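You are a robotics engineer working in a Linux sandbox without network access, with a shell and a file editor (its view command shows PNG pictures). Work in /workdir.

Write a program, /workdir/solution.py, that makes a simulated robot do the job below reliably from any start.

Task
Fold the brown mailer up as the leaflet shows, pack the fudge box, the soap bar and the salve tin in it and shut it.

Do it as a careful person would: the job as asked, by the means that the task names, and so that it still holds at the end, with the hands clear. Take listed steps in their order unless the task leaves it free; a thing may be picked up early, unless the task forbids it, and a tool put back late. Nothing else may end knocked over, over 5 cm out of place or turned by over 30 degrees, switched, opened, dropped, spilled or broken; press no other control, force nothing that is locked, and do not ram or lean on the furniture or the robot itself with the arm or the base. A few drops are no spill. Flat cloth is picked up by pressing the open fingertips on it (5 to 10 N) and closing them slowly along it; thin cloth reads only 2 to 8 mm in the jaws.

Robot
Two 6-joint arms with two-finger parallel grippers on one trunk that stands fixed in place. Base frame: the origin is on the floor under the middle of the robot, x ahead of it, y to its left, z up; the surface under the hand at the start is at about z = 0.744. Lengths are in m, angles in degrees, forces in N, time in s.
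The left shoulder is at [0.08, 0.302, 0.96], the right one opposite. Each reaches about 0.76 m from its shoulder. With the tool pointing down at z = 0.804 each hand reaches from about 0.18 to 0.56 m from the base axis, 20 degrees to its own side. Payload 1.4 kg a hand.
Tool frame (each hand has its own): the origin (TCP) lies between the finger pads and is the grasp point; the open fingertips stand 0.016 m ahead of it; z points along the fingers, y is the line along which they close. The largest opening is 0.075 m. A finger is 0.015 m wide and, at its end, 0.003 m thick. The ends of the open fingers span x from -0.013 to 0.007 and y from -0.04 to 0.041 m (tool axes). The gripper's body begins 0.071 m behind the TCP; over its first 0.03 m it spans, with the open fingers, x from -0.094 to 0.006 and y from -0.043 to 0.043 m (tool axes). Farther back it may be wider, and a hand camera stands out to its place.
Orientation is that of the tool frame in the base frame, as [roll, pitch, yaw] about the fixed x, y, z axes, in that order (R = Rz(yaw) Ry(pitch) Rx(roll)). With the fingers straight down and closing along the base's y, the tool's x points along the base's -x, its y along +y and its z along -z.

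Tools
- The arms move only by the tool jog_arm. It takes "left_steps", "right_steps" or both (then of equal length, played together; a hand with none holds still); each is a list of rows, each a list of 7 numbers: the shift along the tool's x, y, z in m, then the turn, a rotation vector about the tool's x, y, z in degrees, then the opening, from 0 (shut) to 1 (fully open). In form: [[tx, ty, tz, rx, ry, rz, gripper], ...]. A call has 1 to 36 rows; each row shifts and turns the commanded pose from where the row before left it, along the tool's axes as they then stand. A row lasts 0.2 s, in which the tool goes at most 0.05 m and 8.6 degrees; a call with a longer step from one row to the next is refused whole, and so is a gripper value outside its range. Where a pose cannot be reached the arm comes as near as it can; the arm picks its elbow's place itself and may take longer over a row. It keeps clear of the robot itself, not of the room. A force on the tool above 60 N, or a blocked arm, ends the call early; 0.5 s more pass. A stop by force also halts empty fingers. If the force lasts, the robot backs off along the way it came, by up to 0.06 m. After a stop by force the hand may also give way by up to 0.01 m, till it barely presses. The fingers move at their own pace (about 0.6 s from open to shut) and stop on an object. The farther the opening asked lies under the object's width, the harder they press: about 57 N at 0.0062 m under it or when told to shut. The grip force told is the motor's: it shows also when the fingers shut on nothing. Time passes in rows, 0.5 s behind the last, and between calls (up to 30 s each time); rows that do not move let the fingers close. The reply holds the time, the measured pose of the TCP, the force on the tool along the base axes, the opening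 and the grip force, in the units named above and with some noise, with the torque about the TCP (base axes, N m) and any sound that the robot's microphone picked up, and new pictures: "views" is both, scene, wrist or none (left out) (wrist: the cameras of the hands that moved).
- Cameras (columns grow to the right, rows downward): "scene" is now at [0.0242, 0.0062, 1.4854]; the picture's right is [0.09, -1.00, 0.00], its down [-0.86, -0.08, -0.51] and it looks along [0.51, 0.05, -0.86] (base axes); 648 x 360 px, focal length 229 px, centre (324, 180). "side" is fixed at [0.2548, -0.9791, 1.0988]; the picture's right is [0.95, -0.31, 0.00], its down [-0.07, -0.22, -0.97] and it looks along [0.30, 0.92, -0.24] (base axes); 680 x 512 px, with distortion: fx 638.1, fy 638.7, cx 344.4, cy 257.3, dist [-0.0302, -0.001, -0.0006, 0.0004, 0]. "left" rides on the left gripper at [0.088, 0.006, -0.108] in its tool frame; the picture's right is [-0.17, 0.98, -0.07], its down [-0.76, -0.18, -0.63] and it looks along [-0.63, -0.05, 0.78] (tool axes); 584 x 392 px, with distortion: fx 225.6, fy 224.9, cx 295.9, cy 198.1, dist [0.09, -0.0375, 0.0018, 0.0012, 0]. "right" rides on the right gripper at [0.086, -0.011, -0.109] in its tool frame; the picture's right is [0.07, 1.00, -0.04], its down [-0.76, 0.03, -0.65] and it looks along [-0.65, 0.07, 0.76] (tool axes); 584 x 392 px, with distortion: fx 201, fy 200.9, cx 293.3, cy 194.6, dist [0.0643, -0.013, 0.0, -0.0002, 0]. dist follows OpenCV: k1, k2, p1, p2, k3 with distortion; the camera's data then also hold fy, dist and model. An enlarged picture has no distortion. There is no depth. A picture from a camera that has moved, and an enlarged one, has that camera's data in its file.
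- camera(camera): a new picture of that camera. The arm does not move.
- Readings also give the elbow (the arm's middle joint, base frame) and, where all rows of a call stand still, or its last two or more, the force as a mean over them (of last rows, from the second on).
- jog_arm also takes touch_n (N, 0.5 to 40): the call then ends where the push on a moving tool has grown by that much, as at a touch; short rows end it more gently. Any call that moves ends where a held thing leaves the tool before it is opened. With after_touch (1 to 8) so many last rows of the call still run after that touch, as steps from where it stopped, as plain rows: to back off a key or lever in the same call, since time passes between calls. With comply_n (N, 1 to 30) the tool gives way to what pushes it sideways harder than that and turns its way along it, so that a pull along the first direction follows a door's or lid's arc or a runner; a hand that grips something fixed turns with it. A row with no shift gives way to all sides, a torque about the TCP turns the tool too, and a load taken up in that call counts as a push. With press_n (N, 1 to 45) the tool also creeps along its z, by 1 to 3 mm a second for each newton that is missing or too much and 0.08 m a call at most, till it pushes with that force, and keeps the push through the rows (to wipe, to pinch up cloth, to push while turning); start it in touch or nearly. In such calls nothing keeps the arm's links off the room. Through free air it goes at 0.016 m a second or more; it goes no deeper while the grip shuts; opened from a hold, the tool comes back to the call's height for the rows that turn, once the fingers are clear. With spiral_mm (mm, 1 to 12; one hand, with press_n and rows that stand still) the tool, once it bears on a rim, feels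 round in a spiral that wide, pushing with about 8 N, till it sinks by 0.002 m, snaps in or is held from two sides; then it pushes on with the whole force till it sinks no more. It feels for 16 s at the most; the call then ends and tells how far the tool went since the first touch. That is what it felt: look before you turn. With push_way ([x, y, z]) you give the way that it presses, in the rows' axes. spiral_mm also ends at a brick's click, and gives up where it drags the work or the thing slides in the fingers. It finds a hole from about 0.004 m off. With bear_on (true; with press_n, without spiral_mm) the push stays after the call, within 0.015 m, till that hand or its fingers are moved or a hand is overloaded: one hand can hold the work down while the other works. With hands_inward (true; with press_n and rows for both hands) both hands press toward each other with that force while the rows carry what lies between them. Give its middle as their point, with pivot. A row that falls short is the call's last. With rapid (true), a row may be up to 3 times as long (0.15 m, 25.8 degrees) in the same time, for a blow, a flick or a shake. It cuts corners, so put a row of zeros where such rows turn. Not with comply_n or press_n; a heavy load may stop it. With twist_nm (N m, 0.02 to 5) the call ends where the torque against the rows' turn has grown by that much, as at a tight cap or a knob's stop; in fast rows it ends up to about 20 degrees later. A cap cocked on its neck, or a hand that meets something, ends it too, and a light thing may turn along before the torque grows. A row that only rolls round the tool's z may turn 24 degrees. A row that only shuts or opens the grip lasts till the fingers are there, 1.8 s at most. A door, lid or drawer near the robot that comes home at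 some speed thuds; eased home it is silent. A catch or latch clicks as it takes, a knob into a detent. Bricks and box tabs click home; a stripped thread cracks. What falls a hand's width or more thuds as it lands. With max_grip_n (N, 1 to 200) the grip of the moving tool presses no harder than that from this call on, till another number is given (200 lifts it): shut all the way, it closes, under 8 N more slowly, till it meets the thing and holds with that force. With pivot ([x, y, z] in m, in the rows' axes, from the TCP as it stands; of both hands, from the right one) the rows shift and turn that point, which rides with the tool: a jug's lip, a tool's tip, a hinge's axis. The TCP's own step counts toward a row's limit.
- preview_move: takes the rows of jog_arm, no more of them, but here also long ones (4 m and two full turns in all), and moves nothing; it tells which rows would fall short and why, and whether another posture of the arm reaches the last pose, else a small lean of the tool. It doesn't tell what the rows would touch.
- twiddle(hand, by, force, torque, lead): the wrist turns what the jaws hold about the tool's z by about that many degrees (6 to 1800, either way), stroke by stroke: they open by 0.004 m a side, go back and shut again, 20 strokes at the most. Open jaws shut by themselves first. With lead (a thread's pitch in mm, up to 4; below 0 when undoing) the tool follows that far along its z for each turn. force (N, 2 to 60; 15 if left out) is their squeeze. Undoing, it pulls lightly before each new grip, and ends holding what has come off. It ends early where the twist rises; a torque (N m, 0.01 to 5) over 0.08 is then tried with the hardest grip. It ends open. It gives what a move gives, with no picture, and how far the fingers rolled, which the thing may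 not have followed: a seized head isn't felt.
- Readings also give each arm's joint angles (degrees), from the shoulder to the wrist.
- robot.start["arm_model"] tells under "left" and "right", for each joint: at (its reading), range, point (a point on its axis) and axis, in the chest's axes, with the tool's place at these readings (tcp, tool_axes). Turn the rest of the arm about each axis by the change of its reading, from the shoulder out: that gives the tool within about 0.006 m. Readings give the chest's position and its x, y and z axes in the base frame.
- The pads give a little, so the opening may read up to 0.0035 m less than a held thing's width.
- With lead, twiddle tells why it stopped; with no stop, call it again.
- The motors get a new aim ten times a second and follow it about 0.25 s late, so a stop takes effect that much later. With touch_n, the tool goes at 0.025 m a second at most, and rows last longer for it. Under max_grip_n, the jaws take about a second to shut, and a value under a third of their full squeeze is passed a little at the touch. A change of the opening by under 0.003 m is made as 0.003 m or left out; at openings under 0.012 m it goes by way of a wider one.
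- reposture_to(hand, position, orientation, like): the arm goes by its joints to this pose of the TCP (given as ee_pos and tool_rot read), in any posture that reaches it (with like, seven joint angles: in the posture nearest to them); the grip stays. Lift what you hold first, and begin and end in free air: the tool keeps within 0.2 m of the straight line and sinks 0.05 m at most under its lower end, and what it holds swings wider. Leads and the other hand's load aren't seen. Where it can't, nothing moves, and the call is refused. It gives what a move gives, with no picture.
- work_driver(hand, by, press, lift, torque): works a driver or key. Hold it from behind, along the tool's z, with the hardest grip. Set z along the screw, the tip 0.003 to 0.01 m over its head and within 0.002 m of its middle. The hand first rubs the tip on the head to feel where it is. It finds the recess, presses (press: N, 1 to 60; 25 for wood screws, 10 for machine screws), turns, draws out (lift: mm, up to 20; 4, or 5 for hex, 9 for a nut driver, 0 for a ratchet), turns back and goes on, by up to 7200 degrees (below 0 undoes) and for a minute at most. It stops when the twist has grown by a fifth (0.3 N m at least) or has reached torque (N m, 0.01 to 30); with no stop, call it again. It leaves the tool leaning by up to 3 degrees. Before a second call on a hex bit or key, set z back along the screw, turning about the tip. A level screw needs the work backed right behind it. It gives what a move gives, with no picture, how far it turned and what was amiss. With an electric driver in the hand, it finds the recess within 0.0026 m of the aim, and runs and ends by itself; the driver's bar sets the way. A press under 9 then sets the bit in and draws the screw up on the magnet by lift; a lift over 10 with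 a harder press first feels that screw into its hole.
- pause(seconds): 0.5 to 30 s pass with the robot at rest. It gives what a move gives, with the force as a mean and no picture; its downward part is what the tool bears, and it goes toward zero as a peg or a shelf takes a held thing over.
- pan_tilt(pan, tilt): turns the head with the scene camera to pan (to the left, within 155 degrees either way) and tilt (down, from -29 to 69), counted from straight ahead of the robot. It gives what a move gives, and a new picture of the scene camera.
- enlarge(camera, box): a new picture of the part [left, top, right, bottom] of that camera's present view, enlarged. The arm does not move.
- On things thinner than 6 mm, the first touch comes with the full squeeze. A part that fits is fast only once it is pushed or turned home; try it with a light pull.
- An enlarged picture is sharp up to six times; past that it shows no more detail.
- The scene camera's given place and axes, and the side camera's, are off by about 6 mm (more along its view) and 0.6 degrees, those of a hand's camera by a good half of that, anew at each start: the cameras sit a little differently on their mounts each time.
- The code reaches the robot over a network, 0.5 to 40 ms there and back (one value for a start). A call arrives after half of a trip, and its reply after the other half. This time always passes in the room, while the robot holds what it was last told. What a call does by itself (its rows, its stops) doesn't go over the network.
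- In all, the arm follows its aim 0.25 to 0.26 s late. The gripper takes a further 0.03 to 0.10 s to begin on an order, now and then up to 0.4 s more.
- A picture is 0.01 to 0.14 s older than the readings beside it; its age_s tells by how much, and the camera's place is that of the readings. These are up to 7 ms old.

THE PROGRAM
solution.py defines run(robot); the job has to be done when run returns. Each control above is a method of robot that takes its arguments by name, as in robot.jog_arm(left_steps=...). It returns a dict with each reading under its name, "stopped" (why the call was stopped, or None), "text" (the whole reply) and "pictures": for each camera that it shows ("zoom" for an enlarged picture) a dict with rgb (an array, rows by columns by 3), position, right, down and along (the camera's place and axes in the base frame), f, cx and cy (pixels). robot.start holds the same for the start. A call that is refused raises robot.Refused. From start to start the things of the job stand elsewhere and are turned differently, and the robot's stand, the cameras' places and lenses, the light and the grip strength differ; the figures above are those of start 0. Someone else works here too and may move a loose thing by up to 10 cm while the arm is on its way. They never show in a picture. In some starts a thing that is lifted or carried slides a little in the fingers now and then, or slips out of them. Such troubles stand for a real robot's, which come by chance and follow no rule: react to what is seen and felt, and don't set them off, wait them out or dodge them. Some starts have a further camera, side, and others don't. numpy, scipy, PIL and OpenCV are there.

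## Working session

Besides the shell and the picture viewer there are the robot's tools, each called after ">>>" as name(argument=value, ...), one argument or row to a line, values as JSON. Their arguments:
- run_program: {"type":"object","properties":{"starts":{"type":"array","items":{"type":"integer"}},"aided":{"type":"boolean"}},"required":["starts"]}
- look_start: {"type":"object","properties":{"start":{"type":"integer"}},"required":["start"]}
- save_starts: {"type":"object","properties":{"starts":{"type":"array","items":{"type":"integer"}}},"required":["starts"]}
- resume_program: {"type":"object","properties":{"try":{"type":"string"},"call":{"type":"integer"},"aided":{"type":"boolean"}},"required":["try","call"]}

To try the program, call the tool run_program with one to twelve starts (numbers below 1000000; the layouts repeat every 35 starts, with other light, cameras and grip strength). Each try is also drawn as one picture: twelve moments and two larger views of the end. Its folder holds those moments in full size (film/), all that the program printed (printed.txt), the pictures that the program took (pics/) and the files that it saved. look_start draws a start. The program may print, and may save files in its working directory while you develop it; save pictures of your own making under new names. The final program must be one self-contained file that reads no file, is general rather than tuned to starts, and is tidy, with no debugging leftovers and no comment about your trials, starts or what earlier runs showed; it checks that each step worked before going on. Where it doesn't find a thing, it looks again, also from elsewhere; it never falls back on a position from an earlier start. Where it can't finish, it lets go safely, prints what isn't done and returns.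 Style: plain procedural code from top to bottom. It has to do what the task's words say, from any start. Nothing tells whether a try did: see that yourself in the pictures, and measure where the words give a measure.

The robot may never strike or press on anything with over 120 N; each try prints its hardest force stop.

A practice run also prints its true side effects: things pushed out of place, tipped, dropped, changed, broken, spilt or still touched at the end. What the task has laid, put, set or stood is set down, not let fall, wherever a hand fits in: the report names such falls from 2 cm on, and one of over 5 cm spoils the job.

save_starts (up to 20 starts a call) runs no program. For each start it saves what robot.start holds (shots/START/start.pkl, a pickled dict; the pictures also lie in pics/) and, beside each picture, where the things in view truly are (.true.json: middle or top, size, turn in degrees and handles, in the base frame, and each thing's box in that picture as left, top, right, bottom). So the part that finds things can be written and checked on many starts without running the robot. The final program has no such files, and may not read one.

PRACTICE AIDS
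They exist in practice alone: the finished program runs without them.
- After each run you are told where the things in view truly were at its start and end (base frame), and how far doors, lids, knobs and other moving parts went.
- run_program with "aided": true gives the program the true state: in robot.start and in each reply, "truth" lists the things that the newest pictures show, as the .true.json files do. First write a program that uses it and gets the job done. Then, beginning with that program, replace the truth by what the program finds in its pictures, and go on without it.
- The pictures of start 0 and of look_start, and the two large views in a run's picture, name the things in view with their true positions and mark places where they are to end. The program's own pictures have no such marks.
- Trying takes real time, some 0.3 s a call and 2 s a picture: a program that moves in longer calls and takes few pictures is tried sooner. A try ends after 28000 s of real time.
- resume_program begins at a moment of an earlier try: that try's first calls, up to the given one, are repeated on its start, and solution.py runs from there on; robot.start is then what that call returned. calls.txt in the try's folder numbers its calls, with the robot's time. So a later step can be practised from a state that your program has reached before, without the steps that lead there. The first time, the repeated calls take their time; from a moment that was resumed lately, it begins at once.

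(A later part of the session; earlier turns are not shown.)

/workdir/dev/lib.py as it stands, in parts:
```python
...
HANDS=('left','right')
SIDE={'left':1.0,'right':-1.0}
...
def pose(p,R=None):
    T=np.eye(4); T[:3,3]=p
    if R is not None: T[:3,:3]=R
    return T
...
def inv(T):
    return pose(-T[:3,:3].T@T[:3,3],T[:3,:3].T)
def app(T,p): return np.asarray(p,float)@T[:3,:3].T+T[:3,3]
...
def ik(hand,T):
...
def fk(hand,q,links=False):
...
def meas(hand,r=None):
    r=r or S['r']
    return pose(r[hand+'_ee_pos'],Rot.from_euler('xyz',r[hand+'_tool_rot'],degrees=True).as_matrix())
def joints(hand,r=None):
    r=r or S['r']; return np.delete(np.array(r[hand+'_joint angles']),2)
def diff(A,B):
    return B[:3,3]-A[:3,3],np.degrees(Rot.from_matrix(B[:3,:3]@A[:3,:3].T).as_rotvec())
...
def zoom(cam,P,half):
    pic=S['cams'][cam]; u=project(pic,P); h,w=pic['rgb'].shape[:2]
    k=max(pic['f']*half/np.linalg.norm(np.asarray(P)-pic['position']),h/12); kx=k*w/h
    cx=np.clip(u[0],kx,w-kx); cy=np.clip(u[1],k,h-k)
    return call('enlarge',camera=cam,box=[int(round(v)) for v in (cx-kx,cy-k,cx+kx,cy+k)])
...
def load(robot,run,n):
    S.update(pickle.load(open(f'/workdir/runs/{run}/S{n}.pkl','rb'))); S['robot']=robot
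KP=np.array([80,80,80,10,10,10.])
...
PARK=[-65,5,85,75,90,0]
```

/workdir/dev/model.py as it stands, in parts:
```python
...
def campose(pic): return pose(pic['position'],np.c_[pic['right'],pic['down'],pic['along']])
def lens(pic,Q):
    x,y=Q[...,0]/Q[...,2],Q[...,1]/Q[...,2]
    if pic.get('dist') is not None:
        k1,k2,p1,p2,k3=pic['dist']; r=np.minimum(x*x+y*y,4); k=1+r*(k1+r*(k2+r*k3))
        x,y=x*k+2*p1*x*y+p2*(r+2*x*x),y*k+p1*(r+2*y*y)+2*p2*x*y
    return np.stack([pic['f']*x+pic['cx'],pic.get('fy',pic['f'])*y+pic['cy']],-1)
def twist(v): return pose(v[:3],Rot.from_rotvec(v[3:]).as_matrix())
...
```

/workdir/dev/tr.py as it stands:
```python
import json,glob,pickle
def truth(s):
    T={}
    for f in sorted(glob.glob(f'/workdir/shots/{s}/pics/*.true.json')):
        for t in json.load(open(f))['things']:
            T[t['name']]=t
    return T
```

```bash
cd /workdir && cat > dev/cal2.py <<'EOF'
import sys; sys.path.insert(0,'/workdir/dev')
from model import *
def grav(h,q):
    L=fk(h,q,True); s=SIDE[h]
    ms=[(1,1.3,[0,0,0.13]),(2,0.9,[0.12,0,0.055]),(3,0.46,[0.05,0,-0.06]),(4,0.36,[0,0,-0.0]),(5,0.65,[0.01,0,-0.08])]
    ax=[-s*L[0][:3,2],L[1][:3,1],L[2][:3,1],L[3][:3,1],s*L[4][:3,0],s*L[5][:3,2]]
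    t=np.zeros(6)
    for k,m,c in ms:
        if k==5: c=[-0.015,0,-0.07]
        p=app(L[k],c)
        for j in range(k+1): t[j]+=ax[j]@np.cross(p-L[j][:3,3],[0,0,-9.81*m])
    return t
if __name__=='__main__':
  for run in ('018_start14','018_start26'):
    M,D=pickle.load(open(f'runs/{run}/E.pkl','rb'))
    rows=[];prev={}
    for h,Tc,r,pic,CM,E in D[1:]:
        T=meas(h,r); q=ik(h,T); dirn=np.sign(q-prev.get(h,np.array(PARK))); prev[h]=q
        rows.append((h,q,inv(T)@campose(pic),CM,grav(h,q),dirn,pic,E,joints(h,r)-q))
    print('joint read - ik',np.round(np.mean([r[-1] for r in rows[:24]],0),2),np.round(np.std([r[-1] for r in rows[:24]],0),2))
    print('mount std',np.std([r[2][:3,3] for r in rows[:24]],0))
    for model in ('','g','gs','gd','gsd'):
        def res(v,show=False):
            Mt=M@twist([v[0],v[1],v[2],0,0,v[3]]); o=[v[:3]/0.0005*0.3,[v[3]/0.005*0.3]]; R=[]
            for h,q,mount,CM,g,dirn,*_ in rows:
                a=v[4:34] if h=='left' else v[34:]
                qt=q+a[:6]+('g' in model)*a[12:18]*g+('s' in model)*a[18:24]*np.tanh(g/0.02)+('d' in model)*a[24:30]*dirn
                mt=mount@twist(a[6:12])
                d,w=diff(fk(h,qt),Mt@inv(CM)@inv(mt)); R.append(np.r_[d*1000,w*3])
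            for a in (v[4:34],v[34:]): o+=[a[6:9]/0.003*0.3,a[9:12]/0.006*0.3,a[12:]*0.1]
            return np.array(R) if show else np.concatenate(o+R)
        s=least_squares(res,np.zeros(64),x_scale='jac'); R=res(s.x,True)
        print(run,model,'rms mm',np.round(R[:24,:3].std(0),2),np.round(R[24:,:3].std(0),2),'deg',np.round(R[:24,3:].std(0)/3,2),np.round(R[24:,3:].std(0)/3,2),'M',np.round(s.x[:3]*1000,1),np.round(np.degrees(s.x[3]),2))
        for a in (s.x[4:34],s.x[34:]): print('   off',np.round(a[:6],2),'mount',np.round(a[6:9]*1000,1),np.round(np.degrees(a[9:12]),2),'g',np.round(a[12:18],2),'s',np.round(a[18:24],2),'d',np.round(a[24:30],2))
EOF
time python3 dev/cal2.py
```

```text
joint read - ik [ 0.01  0.    0.02 -0.01  0.    0.  ] [0.03 0.04 0.08 0.06 0.04 0.04]
mount std [0.0001 0.0002 0.0001]
018_start14  rms mm [0.85 1.07 1.1 ] [1.34 1.1  0.98] deg [0.24 0.2  0.17] [0.17 0.12 0.2 ] M [ -3.9 -11.4   2.4] -1.33
   off [ 1.06 -0.63  1.06  0.02  0.16 -0.83] mount [ 0.5  6.2 -6.5] [0.01 0.25 0.09] g [-0.  0. -0.  0. -0.  0.] s [ 0. -0.  0. -0.  0.  0.] d [ 0. -0.  0.  0.  0. -0.]
   off [-1.86  0.67 -0.41  4.81 -1.36 -4.53] mount [ 0.3 -3.5  2.4] [-0.11  0.27  0.19] g [ 0.  0. -0.  0.  0. -0.] s [-0. -0.  0. -0. -0.  0.] d [-0. -0. -0. -0.  0. -0.]
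018_start14 g rms mm [0.65 0.87 0.63] [1.25 1.15 0.81] deg [0.21 0.19 0.17] [0.16 0.14 0.2 ] M [ -4.2 -10.9   3.3] -1.32
   off [ 1.01 -1.78  0.55 -0.05  0.15 -0.79] mount [ 0.8  6.  -5.9] [-0.08  0.27  0.2 ] g [ 0.    0.1   0.11  0.72 -0.56  0.23] s [ 0. -0. -0.  0.  0.  0.] d [-0. -0. -0. -0. -0.  0.]
   off [-1.78  0.77 -0.82  4.78 -1.39 -4.48] mount [ 0.2 -3.5  2.3] [-0.05  0.25  0.2 ] g [ 0.   -0.02  0.06  0.28  0.3  -0.24] s [-0. -0. -0.  0.  0.  0.] d [ 0. -0. -0. -0.  0. -0.]
018_start14 gs rms mm [0.67 0.85 0.63] [1.25 1.14 0.79] deg [0.21 0.18 0.17] [0.15 0.13 0.21] M [ -4.2 -10.9   3.2] -1.32
   off [ 1.01 -1.75  0.53 -0.11  0.14 -0.8 ] mount [ 0.8  6.  -5.9] [-0.08  0.27  0.2 ] g [-0.    0.1   0.12  0.67 -0.62 -3.33] s [ 0.   -0.   -0.    0.07  0.01  0.17] d [-0. -0.  0.  0.  0. -0.]
   off [-1.78  0.83 -0.79  4.74 -1.38 -4.48] mount [ 0.2 -3.5  2.3] [-0.07  0.24  0.2 ] g [ 0.   -0.03  0.05  0.16 -0.03  2.38] s [-0.   -0.    0.    0.13  0.06 -0.14] d [-0.  0. -0. -0. -0. -0.]
018_start14 gd rms mm [0.7  0.63 0.55] [1.18 1.07 0.69] deg [0.2  0.2  0.13] [0.16 0.16 0.17] M [ -3.7 -11.    3.3] -1.35
   off [ 1.06 -1.68  0.31  0.01  0.17 -0.77] mount [ 0.9  6.3 -6. ] [-0.1   0.25  0.19] g [-0.    0.11  0.13  0.68 -0.74 -0.21] s [-0.  0.  0.  0.  0.  0.] d [-0.09 -0.03  0.03 -0.   -0.06 -0.06]
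   off [-1.81  1.03 -0.98  4.78 -1.39 -4.46] mount [ 0.1 -3.1  1.9] [-0.07  0.25  0.17] g [ 0.   -0.04  0.09  0.15  0.35 -0.89] s [ 0. -0. -0. -0.  0. -0.] d [-0.1  -0.05 -0.08 -0.1  -0.03 -0.03]
018_start14 gsd rms mm [0.72 0.6  0.55] [1.18 1.05 0.68] deg [0.19 0.18 0.13] [0.15 0.16 0.17] M [ -3.7 -10.9   3.3] -1.34
   off [ 1.05 -1.66  0.29 -0.05  0.17 -0.78] mount [ 0.9  6.3 -6. ] [-0.1   0.26  0.19] g [-0.    0.1   0.13  0.63 -1.   -4.83] s [ 0.    0.   -0.    0.07  0.06  0.22] d [-0.09 -0.03  0.03  0.01 -0.06 -0.08]
   off [-1.8   1.1  -0.93  4.73 -1.37 -4.47] mount [ 0.1 -3.1  1.9] [-0.1   0.24  0.17] g [ 0.   -0.05  0.07 -0.01 -0.22  0.  ] s [ 0.    0.    0.    0.18  0.11 -0.05] d [-0.1  -0.05 -0.08 -0.1  -0.02 -0.04]
joint read - ik [ 0.01 -0.02  0.02  0.    0.02 -0.  ] [0.03 0.05 0.07 0.06 0.05 0.05]
mount std [0.0002 0.0002 0.0002]
018_start26  rms mm [0.85 0.84 0.64] [0.9  0.86 0.65] deg [0.12 0.17 0.15] [0.15 0.1  0.15] M [-2.8 -5.7  0.3] 0.2
   off [-0.09  0.14  0.62  1.07  0.73  2.47] mount [-1.  -0.4 -0.1] [ 0.28 -0.07 -0.06] g [ 0. -0. -0.  0. -0.  0.] s [-0.  0.  0.  0. -0. -0.] d [ 0. -0.  0. -0. -0. -0.]
   off [-0.79  0.12  0.52  1.27 -1.38 -1.33] mount [ 1.   0.6 -4.8] [-0.05 -0.01 -0.07] g [ 0.  0. -0.  0.  0. -0.] s [-0. -0.  0. -0. -0.  0.] d [-0.  0. -0.  0. -0.  0.]
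018_start26 g rms mm [0.67 0.7  0.53] [0.87 0.88 0.64] deg [0.13 0.12 0.15] [0.15 0.1  0.15] M [-2.6 -5.7  0.7] 0.19
   off [-0.05 -0.47 -0.02  1.14  0.73  2.52] mount [-0.7 -1.1  0.6] [ 0.3  -0.08 -0.05] g [ 0.    0.05  0.11  0.56  0.21 -0.32] s [ 0.  0.  0.  0.  0. -0.] d [ 0.  0. -0.  0. -0.  0.]
   off [-0.82  0.13  0.11  1.2  -1.39 -1.35] mount [ 0.9  0.8 -4.9] [-0.04 -0.01 -0.06] g [-0.   -0.01  0.09  0.14  0.08 -0.63] s [ 0.  0. -0. -0. -0.  0.] d [ 0.  0. -0. -0. -0.  0.]
018_start26 gs rms mm [0.62 0.67 0.53] [0.84 0.85 0.59] deg [0.13 0.11 0.15] [0.14 0.11 0.16] M [-2.6 -5.6  0.7] 0.18
   off [-0.07 -0.41 -0.04  1.13  0.73  2.48] mount [-0.7 -1.1  0.7] [ 0.28 -0.07 -0.06] g [ 0.    0.04  0.11  0.44 -0.75  1.78] s [-0.    0.    0.    0.09  0.19 -0.09] d [-0. -0.  0. -0. -0. -0.]
   off [-0.81  0.14  0.1   1.22 -1.37 -1.35] mount [ 0.9  0.7 -4.7] [-0.08 -0.03 -0.07] g [-0.   -0.01  0.09  0.14 -0.91 -0.44] s [-0.   -0.01  0.   -0.    0.18 -0.01] d [ 0.  0. -0.  0. -0. -0.]
018_start26 gd rms mm [0.45 0.43 0.51] [0.51 0.53 0.64] deg [0.14 0.12 0.11] [0.16 0.11 0.15] M [-2.5 -4.9  0.8] 0.2
   off [-0.11 -0.1  -0.6   1.2   0.7   2.45] mount [-0.9 -1.   0.1] [ 0.31 -0.07 -0.05] g [-0.    0.03  0.17  0.5   0.29 -1.2 ] s [ 0. -0.  0.  0.  0. -0.] d [-0.12  0.02  0.03  0.02 -0.01 -0.  ]
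   off [-0.84  0.51 -0.43  1.25 -1.4  -1.4 ] mount [ 1.1  1.1 -5.5] [-0.03 -0.03 -0.06] g [-0.   -0.02  0.13  0.12 -0.01 -0.92] s [-0.  0. -0.  0.  0. -0.] d [-0.13 -0.02 -0.   -0.03 -0.04 -0.03]
018_start26 gsd rms mm [0.42 0.4  0.5 ] [0.51 0.51 0.6 ] deg [0.13 0.11 0.11] [0.15 0.11 0.16] M [-2.5 -4.8  0.7] 0.2
   off [-0.12 -0.06 -0.6   1.18  0.7   2.42] mount [-1.  -1.   0.1] [ 0.3  -0.07 -0.06] g [-0.    0.03  0.17  0.36 -0.35  0.65] s [ 0.    0.    0.    0.09  0.13 -0.08] d [-0.12  0.02  0.03  0.02  0.01 -0.  ]
   off [-0.83  0.51 -0.42  1.24 -1.4  -1.39] mount [ 1.1  1.  -5.4] [-0.06 -0.04 -0.06] g [-0.   -0.02  0.13  0.13 -0.64 -1.84] s [-0.   -0.   -0.    0.    0.13  0.05] d [-0.12 -0.02 -0.   -0.03 -0.03 -0.03]
real	0m56.603s
user	1m7.209s
sys	0m0.090s
```

```bash
cd /workdir && cat > dev/cal3.py <<'EOF'
import sys; sys.path.insert(0,'/workdir/dev')
from cal2 import *
import tr
def fke(h,q,e):
    s=SIDE[h]
    T1=pose([0.06,0.3*s,0.96])@twist(e[:6])@pose([0,0,0],rot(Z,-s*q[0]))
    T2=T1@pose([0.02,0,0],rot(Y,q[1]))
    T3=T2@pose([0,0,0.264+e[6]],rot(Y,q[2]-90))
    T4=T3@pose([0.245+e[7],0,0.06],rot(Y,q[3]-90))
    T5=T4@pose([0,0,-0.074],rot(X,s*(q[4]-90)))
    T6=T5@pose([0,0,0],rot(Z,s*q[5]))
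    return T6@pose([-0.044,0,-0.1663],np.diag([-1.,1,-1]))
for st in (14,26):
    run=f'018_start{st}'
    M,D=pickle.load(open(f'runs/{run}/E.pkl','rb'))
    T=tr.truth(st)
    print({k[13:]:np.round(app(inv(M),v['centre'])*1000,1)[:2].tolist() for k,v in T.items() if 'mailer' in k and ('tuck' in k or 'inner' in k or k=='brown mailer')})
    print(D[1][2]['chest position'],D[1][2]['chest axes'],D[30][2]['chest position'],D[30][2]['chest axes'], 'yaw',np.degrees(np.arctan2(M[1,0],M[0,0])))
    rows=[];prev={}
    for h,Tc,r,pic,CM,E in D[1:]:
        T=meas(h,r); q=ik(h,T); dirn=np.sign(q-prev.get(h,np.array(PARK))); prev[h]=q
        rows.append((h,q,inv(T)@campose(pic),CM,grav(h,q),dirn))
    for model in ('db','dbl','dblg'):
      for hand in HANDS:
        def res(a,show=False):
            R=[]
            e=np.r_[('b' in model)*a[12:18],('l' in model)*a[18:20]]
            for h,q,mount,CM,g,dirn in rows:
                if h!=hand: continue
                qt=q+a[:6]+('g' in model)*np.r_[0,a[21:24],0,0]*g+('d' in model)*np.r_[a[20],0,0,0,0,0]*dirn
                d,w=diff(fke(h,qt,e),M@inv(CM)@inv(mount@twist(a[6:12]))); R.append(np.r_[d*1000,w*3])
            o=[a[6:9]/0.003*0.3,a[9:12]/0.006*0.3,a[12:15]/0.01*0.3,a[15:18]/0.02*.3,a[18:20]/0.005*.3,a[20:]*0.1]
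            return np.array(R) if show else np.concatenate(o+R)
        s=least_squares(res,np.zeros(24),x_scale='jac'); R=res(s.x,True); a=s.x
        print(run,model,hand,'rms mm',np.round(R[:,:3].std(0),2),'deg',np.round(R[:,3:].std(0)/3,2))
        print('   off',np.round(a[:6],2),'mount',np.round(a[6:9]*1000,1),np.round(np.degrees(a[9:12]),2),'base',np.round(a[12:15]*1000,1),np.round(np.degrees(a[15:18]),2),'len',np.round(a[18:20]*1000,1),np.round(a[20:],2))
EOF
time python3 dev/cal3.py
```

```text
{'': [-0.0, 0.0], 'left inner wall': [-201.7, -0.7]}
[0.0001, -0.0001, 0.9599] [[1.0, 0.0, 0.0], [0.0, 1.0, 0.0], [0.0, 0.0, 1.0]] [0.0001, -0.0001, 0.9599] [[1.0, 0.0, 0.0], [0.0, 1.0, 0.0], [0.0, 0.0, 1.0]] yaw -43.0
018_start14 db left rms mm [0.83 0.65 0.53] deg [0.15 0.18 0.15]
   off [ 0.06  0.63  0.83 -0.22 -0.08 -0.41] mount [ 1.   6.5 -6.4] [-0.01  0.22  0.13] base [ 3.5  1.  -1.2] [-0.02 -0.94 -0.  ] len [ 0. -0.] [-0.09  0.    0.   -0.  ]
018_start14 db right rms mm [1.1  0.88 0.76] deg [0.12 0.14 0.14]
   off [-0.11  0.25 -0.39  5.1  -1.69 -4.02] mount [-0.6 -2.5  1.3] [-0.1   0.25  0.19] base [19.8 -2.6 -6.5] [-0.36 -0.33 -0.  ] len [-0. -0.] [-0.08 -0.    0.   -0.  ]
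018_start14 dbl left rms mm [0.73 0.65 0.46] deg [0.15 0.18 0.14]
   off [ 0.02  0.4   0.84 -0.05 -0.03 -0.44] mount [ 1.1  7.  -6.7] [0.   0.21 0.14] base [ 4.3  0.2 -4.9] [-0.04 -0.86 -0.  ] len [ 1.4 -1.8] [-0.08 -0.    0.    0.  ]
018_start14 dbl right rms mm [0.99 0.76 0.73] deg [0.12 0.12 0.15]
   off [-0.12 -0.02 -0.03  4.86 -1.75 -4.03] mount [-0.7 -0.4  0.1] [-0.08  0.23  0.2 ] base [23.4  0.4 -6.9] [-0.49 -0.24  0.  ] len [-3.2 -2.6] [-0.07  0.   -0.   -0.  ]
018_start14 dblg left rms mm [0.58 0.52 0.37] deg [0.12 0.16 0.14]
   off [-0.03 -0.45  0.49 -0.06 -0.13 -0.46] mount [ 1.1  6.2 -5.8] [-0.07  0.26  0.21] base [ 3.5  0.4 -3.4] [-0.02 -0.84  0.  ] len [ 0.2 -0.1] [-0.08  0.07  0.05  0.71]
018_start14 dblg right rms mm [0.92 0.78 0.64] deg [0.13 0.13 0.15]
   off [-0.1  -1.04  0.22  4.96 -1.79 -3.98] mount [-0.8 -0.6  0.2] [-0.06  0.24  0.21] base [23.7  0.4 -8.2] [-0.56 -0.21 -0.  ] len [-3.4 -2.2] [-0.07  0.07 -0.06  0.4 ]
{'': [0.0, 0.0], 'left inner wall': [-201.7, -0.6], 'right inner wall': [202.6, 0.2]}
[-0.0001, -0.0, 0.9598] [[1.0, 0.0, 0.0], [0.0, 1.0, 0.0], [0.0, 0.0, 1.0]] [-0.0001, -0.0, 0.9598] [[1.0, 0.0, 0.0], [0.0, 1.0, 0.0], [0.0, 0.0, 1.0]] yaw -64.0
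018_start26 db left rms mm [0.56 0.59 0.38] deg [0.12 0.17 0.11]
   off [0.27 0.4  0.54 1.1  0.56 2.66] mount [-1.  -0.2 -1. ] [ 0.21 -0.1  -0.07] base [ 7.6  1.6 -1.1] [ 0.17 -0.32  0.  ] len [-0. -0.] [-0.13 -0.   -0.   -0.  ]
018_start26 db right rms mm [0.47 0.38 0.4 ] deg [0.11 0.09 0.12]
   off [-0.72  0.68  0.09  1.39 -1.81 -0.88] mount [ 0.5  1.1 -5.8] [-0.07 -0.07 -0.08] base [ 5.3 -1.  -1.9] [-0.27 -0.67  0.  ] len [-0. -0.] [-0.12  0.    0.    0.  ]
018_start26 dbl left rms mm [0.48 0.57 0.33] deg [0.11 0.17 0.1 ]
   off [0.27 0.15 0.49 1.26 0.58 2.66] mount [-0.9  0.6 -1.9] [ 0.23 -0.11 -0.07] base [ 9.7  0.3 -4.7] [ 0.19 -0.19 -0.  ] len [ 0.  -2.7] [-0.12  0.    0.    0.  ]
018_start26 dbl right rms mm [0.44 0.39 0.4 ] deg [0.11 0.09 0.11]
   off [-0.73  0.56  0.22  1.35 -1.82 -0.9 ] mount [ 0.4  1.7 -6.2] [-0.07 -0.07 -0.08] base [ 6.5  0.2 -2.6] [-0.29 -0.66 -0.  ] len [-0.7 -1. ] [-0.11  0.   -0.    0.  ]
018_start26 dblg left rms mm [0.38 0.46 0.3 ] deg [0.11 0.12 0.1 ]
   off [ 0.3  -0.63  0.54  1.46  0.57  2.69] mount [-0.7 -0.2 -0.9] [ 0.22 -0.11 -0.08] base [ 8.8  1.2 -4.3] [ 0.22 -0.18 -0.  ] len [-0.6 -1. ] [-0.11  0.06 -0.05  0.61]
018_start26 dblg right rms mm [0.4  0.38 0.32] deg [0.11 0.08 0.11]
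   off [-0.7  -0.5   0.67  1.4  -1.9  -0.82] mount [ 0.2  1.9 -6.3] [-0.06 -0.06 -0.05] base [ 7.7  0.8 -4.1] [-0.44 -0.64  0.  ] len [-1.4 -1.1] [-0.1   0.06 -0.07  0.25]
real	0m14.774s
user	0m14.709s
sys	0m0.100s
```

```bash
cd /workdir && cat > dev/cal4.py <<'EOF'
import sys; sys.path.insert(0,'/workdir/dev')
from cal2 import *
def fke(h,q,e):
    s=SIDE[h]; e=e.reshape(7,6)
    T=pose([0.06,0.3*s,0.96])@twist(e[0])@pose([0,0,0],rot(Z,-s*q[0]))
    T=T@pose([0.02,0,0])@twist(e[1])@pose([0,0,0],rot(Y,q[1]))
    T=T@pose([0,0,0.264])@twist(e[2])@pose([0,0,0],rot(Y,q[2]-90))
    T=T@pose([0.245,0,0.06])@twist(e[3])@pose([0,0,0],rot(Y,q[3]-90))
    T=T@pose([0,0,-0.074])@twist(e[4])@pose([0,0,0],rot(X,s*(q[4]-90)))
    T=T@twist(e[5])@pose([0,0,0],rot(Z,s*q[5]))
    return T@twist(e[6])@pose([-0.044,0,-0.1663],np.diag([-1.,1,-1]))
for st in (14,26):
    run=f'018_start{st}'
    M,D=pickle.load(open(f'runs/{run}/E.pkl','rb'))
    rows=[];prev={}
    for h,Tc,r,pic,CM,E in D[1:]:
        T=meas(h,r); q=ik(h,T); dirn=np.sign(q-prev.get(h,np.array(PARK))); prev[h]=q
        rows.append((h,q,inv(T)@campose(pic),CM,grav(h,q),dirn))
    for hand in HANDS:
        def res(a,show=False):
            R=[]
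            for h,q,mount,CM,g,dirn in rows:
                if h!=hand: continue
                qt=q+np.r_[0,a[49:52],0,0]*g+np.r_[a[48],0,0,0,0,0]*dirn
                d,w=diff(fke(h,qt,a[:42]),M@inv(CM)@inv(mount@twist(a[42:48]))); R.append(np.r_[d*1000,w*3])
            o=[a[:42]/np.tile([.001]*3+[0.03]*3,7)*0.4,a[42:45]/0.003*0.4,a[45:48]/0.006*0.4,a[48:]*0.1]
            return np.array(R) if show else np.concatenate(o+R)
        s=least_squares(res,np.zeros(52),x_scale='jac'); R=res(s.x,True); a=s.x
        print(run,hand,'rms mm',np.round(R[:,:3].std(0),2),'deg',np.round(R[:,3:].std(0)/3,2))
        print(np.round(a[:48].reshape(8,6)*np.r_[[1000]*3,[57.3]*3],1),np.round(a[48:],2))
EOF
time python3 dev/cal4.py
```

```text
018_start14 left rms mm [0.56 0.48 0.38] deg [0.13 0.16 0.13]
[[ 2.7  1.2 -0.8  0.  -0.9 -0.2]
 [ 0.2 -0.2 -0.9 -0.2  0.1  0.1]
 [-0.  -0.2 -0.2 -0.1  0.3  0.2]
 [ 0.4 -0.2  0.1 -0.  -0.1  0.1]
 [ 0.  -0.2  0.7 -0.  -0.  -0.2]
 [ 0.   0.5  0.6 -0.  -0.1 -0.2]
 [ 0.2 -0.1  0.6  0.3  0.  -0.2]
 [ 0.8  5.  -4.6 -0.1  0.   0. ]] [-0.09  0.05  0.08  0.63]
018_start14 right rms mm [0.98 0.98 0.71] deg [0.14 0.12 0.15]
[[16.7 -1.5 -1.7 -0.2 -0.4 -0.3]
 [ 0.3 -0.4 -1.8 -0.3  0.   0.1]
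 [ 0.1 -0.4 -2.6 -0.1 -0.9  0. ]
 [ 1.8 -0.4  0.8 -0.   3.3  0. ]
 [-0.5 -0.4  1.1  1.   1.5 -0.3]
 [-0.5 -1.1 -0.7  1.  -0.1  2.1]
 [ 0.  -0.1 -0.7  0.3 -0.2  2.1]
 [-0.5 -2.1  0.4  0.1  0.1 -0. ]] [-0.08  0.05  0.11  0.5 ]
018_start26 left rms mm [0.37 0.4  0.31] deg [0.1  0.13 0.09]
[[ 5.6  1.1 -1.1  0.3 -0.3 -0.1]
 [ 1.1  0.3 -1.1 -0.6 -0.2 -0.4]
 [-0.   0.3 -0.6 -0.1  0.1  0.1]
 [ 0.2  0.3  0.1  0.3  1.2  0.2]
 [-0.2  0.3  0.9  0.4  0.3  0.1]
 [-0.2  0.5 -0.1  0.4 -0.1  1.3]
 [-0.  -0.1 -0.1 -0.1  0.2  1.3]
 [-0.7 -1.   0.5  0.1  0.  -0. ]] [-0.12  0.04  0.02  0.56]
018_start26 right rms mm [0.42 0.39 0.37] deg [0.12 0.08 0.09]
[[ 3.9 -1.  -0.5 -0.5 -0.5 -0.6]
 [ 0.5 -0.4 -0.6  0.1  0.2 -0.2]
 [ 0.  -0.4 -0.3 -0.1 -0.1  0.2]
 [ 0.7 -0.4  0.3 -0.   1.2 -0. ]
 [-0.2 -0.4  0.9  0.8  0.3 -0.2]
 [-0.2 -0.5  0.3  0.8 -0.2  0.5]
 [-0.2  0.   0.3 -0.1  0.   0.5]
 [ 0.6  0.3 -4.4 -0.1  0.  -0. ]] [-0.12  0.03  0.03  0.2 ]
real	0m12.572s
user	0m16.268s
sys	0m0.096s
```

```bash
cd /workdir && python3 - <<'EOF'
import sys; sys.path.insert(0,'/workdir/dev')
from model import *
for st in (14,26):
    M,D=pickle.load(open(f'runs/018_start{st}/E.pkl','rb'))
    print(M[:3,3],[ [t['centre'] for t in r['truth'] if t['name']=='brown mailer'] for h,Tc,r,*_ in D[1::6]])
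    print(D[1][3].keys(), D[1][3].get('age_s'),[round(d[3].get('age_s'),2) for d in D[1:]])
    for h in (1,25):
        pic=D[h][3]; print(inv(meas(D[h][0],D[h][2]))@campose(pic),pic['f'],pic['dist'])
EOF
```

```text
[0.372 0.011 0.745] [[[0.372, 0.011, 0.747]], [[0.372, 0.011, 0.747]], [[0.372, 0.011, 0.747]], [[0.372, 0.011, 0.747]], [[0.372, 0.011, 0.747]], [[0.372, 0.011, 0.747]], [[0.372, 0.011, 0.747]], [[0.372, 0.011, 0.747]]]
dict_keys(['position', 'right', 'down', 'along', 'f', 'cx', 'cy', 'fy', 'dist', 'model', 'age_s', 'rgb']) 0.035 [0.04, 0.03, 0.03, 0.02, 0.02, 0.02, 0.02, 0.04, 0.04, 0.02, 0.03, 0.02, 0.05, 0.03, 0.02, 0.05, 0.04, 0.04, 0.04, 0.02, 0.02, 0.04, 0.04, 0.02, 0.03, 0.03, 0.02, 0.02, 0.05, 0.03, 0.04, 0.04, 0.03, 0.03, 0.02, 0.04, 0.03, 0.03, 0.02, 0.05, 0.03, 0.03, 0.05, 0.04, 0.04, 0.03, 0.03, 0.02]
[[-0.1294 -0.7358 -0.6648  0.0788]
 [ 0.9893 -0.1412 -0.0364  0.0045]
 [-0.0671 -0.6623  0.7461 -0.1043]
 [ 0.      0.      0.      1.    ]] 201.6 [ 0.1    -0.0297  0.0013 -0.0014  0.    ]
[[ 0.0405 -0.7331 -0.6789  0.0841]
 [ 0.9985  0.0531  0.0021 -0.0105]
 [ 0.0345 -0.678   0.7341 -0.1053]
 [ 0.      0.      0.      1.    ]] 189.5 [ 0.0882 -0.0235 -0.0009 -0.      0.    ]
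[0.376 0.077 0.735] [[[0.376, 0.077, 0.737]], [[0.376, 0.077, 0.737]], [[0.376, 0.077, 0.737]], [[0.376, 0.077, 0.737]], [[0.376, 0.077, 0.737]], [[0.376, 0.077, 0.737]], [[0.376, 0.077, 0.737]], [[0.376, 0.077, 0.737]]]
dict_keys(['position', 'right', 'down', 'along', 'f', 'cx', 'cy', 'fy', 'dist', 'model', 'age_s', 'rgb']) 0.031 [0.03, 0.06, 0.04, 0.06, 0.05, 0.03, 0.03, 0.04, 0.03, 0.05, 0.03, 0.05, 0.03, 0.03, 0.04, 0.03, 0.03, 0.04, 0.03, 0.05, 0.03, 0.05, 0.05, 0.06, 0.04, 0.03, 0.05, 0.04, 0.05, 0.04, 0.04, 0.04, 0.04, 0.05, 0.04, 0.03, 0.03, 0.04, 0.05, 0.04, 0.03, 0.05, 0.03, 0.04, 0.05, 0.05, 0.03, 0.06]
[[-0.0902 -0.7474 -0.6582  0.0863]
 [ 0.9954 -0.0456 -0.0846  0.005 ]
 [ 0.0331 -0.6628  0.7481 -0.1078]
 [ 0.      0.      0.      1.    ]] 232.5 [ 0.073  -0.0342  0.0006 -0.0002  0.    ]
[[ 0.1246 -0.7589 -0.6392  0.0798]
 [ 0.9913  0.1227  0.0475 -0.0084]
 [ 0.0423 -0.6395  0.7675 -0.1083]
 [ 0.      0.      0.      1.    ]] 177.7 [ 0.0674 -0.0135 -0.0009 -0.0018  0.    ]
```

```bash
cd /workdir && cat > dev/cal5.py <<'EOF'
import sys; sys.path.insert(0,'/workdir/dev')
from model import *
fit={(14,'left'):[1.1,6.2,-5.8,-0.07,0.26,0.21],(14,'right'):[-0.6,-2.5,1.3,-0.1,0.25,0.19],(26,'left'):[-1,-0.2,-1,0.21,-0.1,-0.07],(26,'right'):[0.5,1.1,-5.8,-0.07,-0.07,-0.08]}
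tiles=[]
for st in (14,26):
    M,D=pickle.load(open(f'runs/018_start{st}/E.pkl','rb'))
    for hand in HANDS:
        E=[d for d in D if d[0]==hand]; pic=E[0][3]
        img=np.median([d[3]['rgb'] for d in E],0).astype(np.uint8)
        mount=inv(meas(hand,E[0][2]))@campose(pic); v=np.array(fit[st,hand])/np.r_[[1000]*3,[57.3]*3]
        big=cv2.resize(img,None,fx=5,fy=5,interpolation=cv2.INTER_CUBIC)
        P=np.array([[x,y,0.016] for x in(-0.009,0.004) for y in(-0.04,-0.0375,0.0375,0.04)]+[[0.004,y,z] for y in (-0.0375,0.0375) for z in (0,-0.02,-0.04)])
        for m,c in((mount,(255,0,0)),(mount@twist(v),(0,255,0))):
            U=lens(pic,app(inv(m),P))
            for u in U: cv2.circle(big,tuple(np.round((u+0.5)*5-0.5).astype(int).tolist()),3,c,-1)
        c=(U[:8].mean(0)*5).astype(int); tiles.append(big[c[1]-120:c[1]+280,c[0]-400:c[0]+400])
cv2.imwrite('pics/m.png',np.vstack([np.hstack(tiles[:2]),np.hstack(tiles[2:])])[...,::-1])
EOF
python3 dev/cal5.py
```

```text
(no output)
```

View /workdir/pics/m.png

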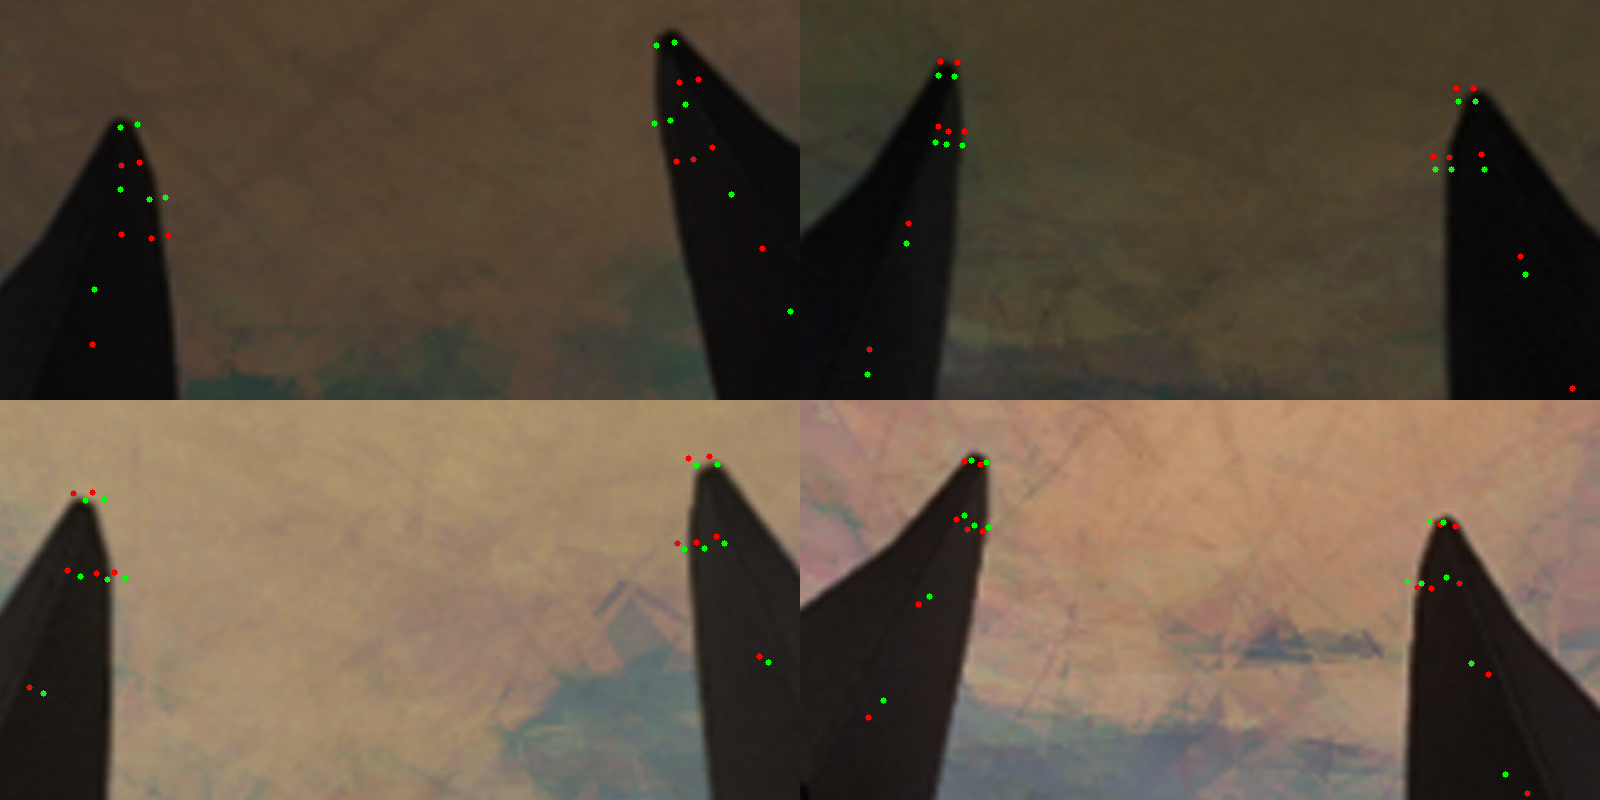

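```bash
cd /workdir
cat > dev/cal6.py <<'EOF'
import sys; sys.path.insert(0,'/workdir/dev')
from cal2 import *
for st in (14,26):
    M,D=pickle.load(open(f'runs/018_start{st}/E.pkl','rb'))
    for hand in HANDS:
        rows=[];prev=np.array(PARK)
        for h,Tc,r,pic,CM,E in D[1:]:
            if h!=hand: continue
            qc=ik(h,Tc); rows.append((Tc,ik(h,meas(h,r)),np.sign(qc-prev),grav(h,qc))); prev=qc
        def res(a):
            return np.array([q-ik(hand,pose([.4,0,.85])@twist(a[:6])@pose([-.4,0,-.85])@Tc)-a[6:12]*d-a[12]*np.degrees(g/KP) for Tc,q,d,g in rows])
        s=least_squares(lambda a:res(a).ravel(),np.zeros(13),x_scale='jac'); a=s.x
        print(st,hand,'raw',np.round(res(a*0).std(0),2),'res',np.round(res(a).std(0),2),'E',np.round(a[:3]*1000,1),np.round(a[3:6]*57.3,2),'fric',np.round(a[6:12],2),'g',np.round(a[12],3))
EOF
python3 dev/cal6.py
```

```text
14 left raw [0.16 0.42 0.37 0.45 0.27 0.29] res [0.14 0.18 0.28 0.34 0.11 0.21] E [-1.3  0.8 -1.3] [ 0.19  0.29 -0.09] fric [-0.07 -0.36 -0.17 -0.17 -0.23 -0.19] g -0.019
14 right raw [0.17 0.39 0.34 0.39 0.27 0.3 ] res [0.12 0.21 0.24 0.29 0.15 0.14] E [ 0.7 -0.7 -0.3] [-0.09 -0.06 -0.03] fric [-0.13 -0.33 -0.2  -0.24 -0.23 -0.25] g -0.001
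26 left raw [0.15 0.43 0.48 0.41 0.25 0.28] res [0.12 0.18 0.41 0.33 0.15 0.18] E [1.4 0.1 2.9] [-0.25 -0.35  0.01] fric [-0.08 -0.41 -0.22 -0.22 -0.25 -0.22] g 0.034
26 right raw [0.13 0.46 0.46 0.46 0.24 0.32] res [0.11 0.15 0.27 0.33 0.14 0.14] E [-1.  -1.3 -2.2] [-0.22  0.26 -0.02] fric [-0.09 -0.42 -0.34 -0.28 -0.17 -0.28] g -0.021
```

```bash
cd /workdir && ls runs/01[0-7]_start8/pics/*.png | grep -v /000_ | grep -E "zoom|scene" | tail -20; python3 - <<'EOF'
import json,glob
for f in sorted(glob.glob('/workdir/runs/017_start8/pics/*zoom.json')):
    d=json.load(open(f)); print(f[-14:],d['position'],d['f'])
EOF
```

```text
runs/010_start8/pics/006_scene.png
runs/010_start8/pics/018_scene.png
runs/010_start8/pics/030_scene.png
runs/010_start8/pics/042_scene.png
runs/010_start8/pics/054_zoom.png
runs/011_start8/pics/006_scene.png
```

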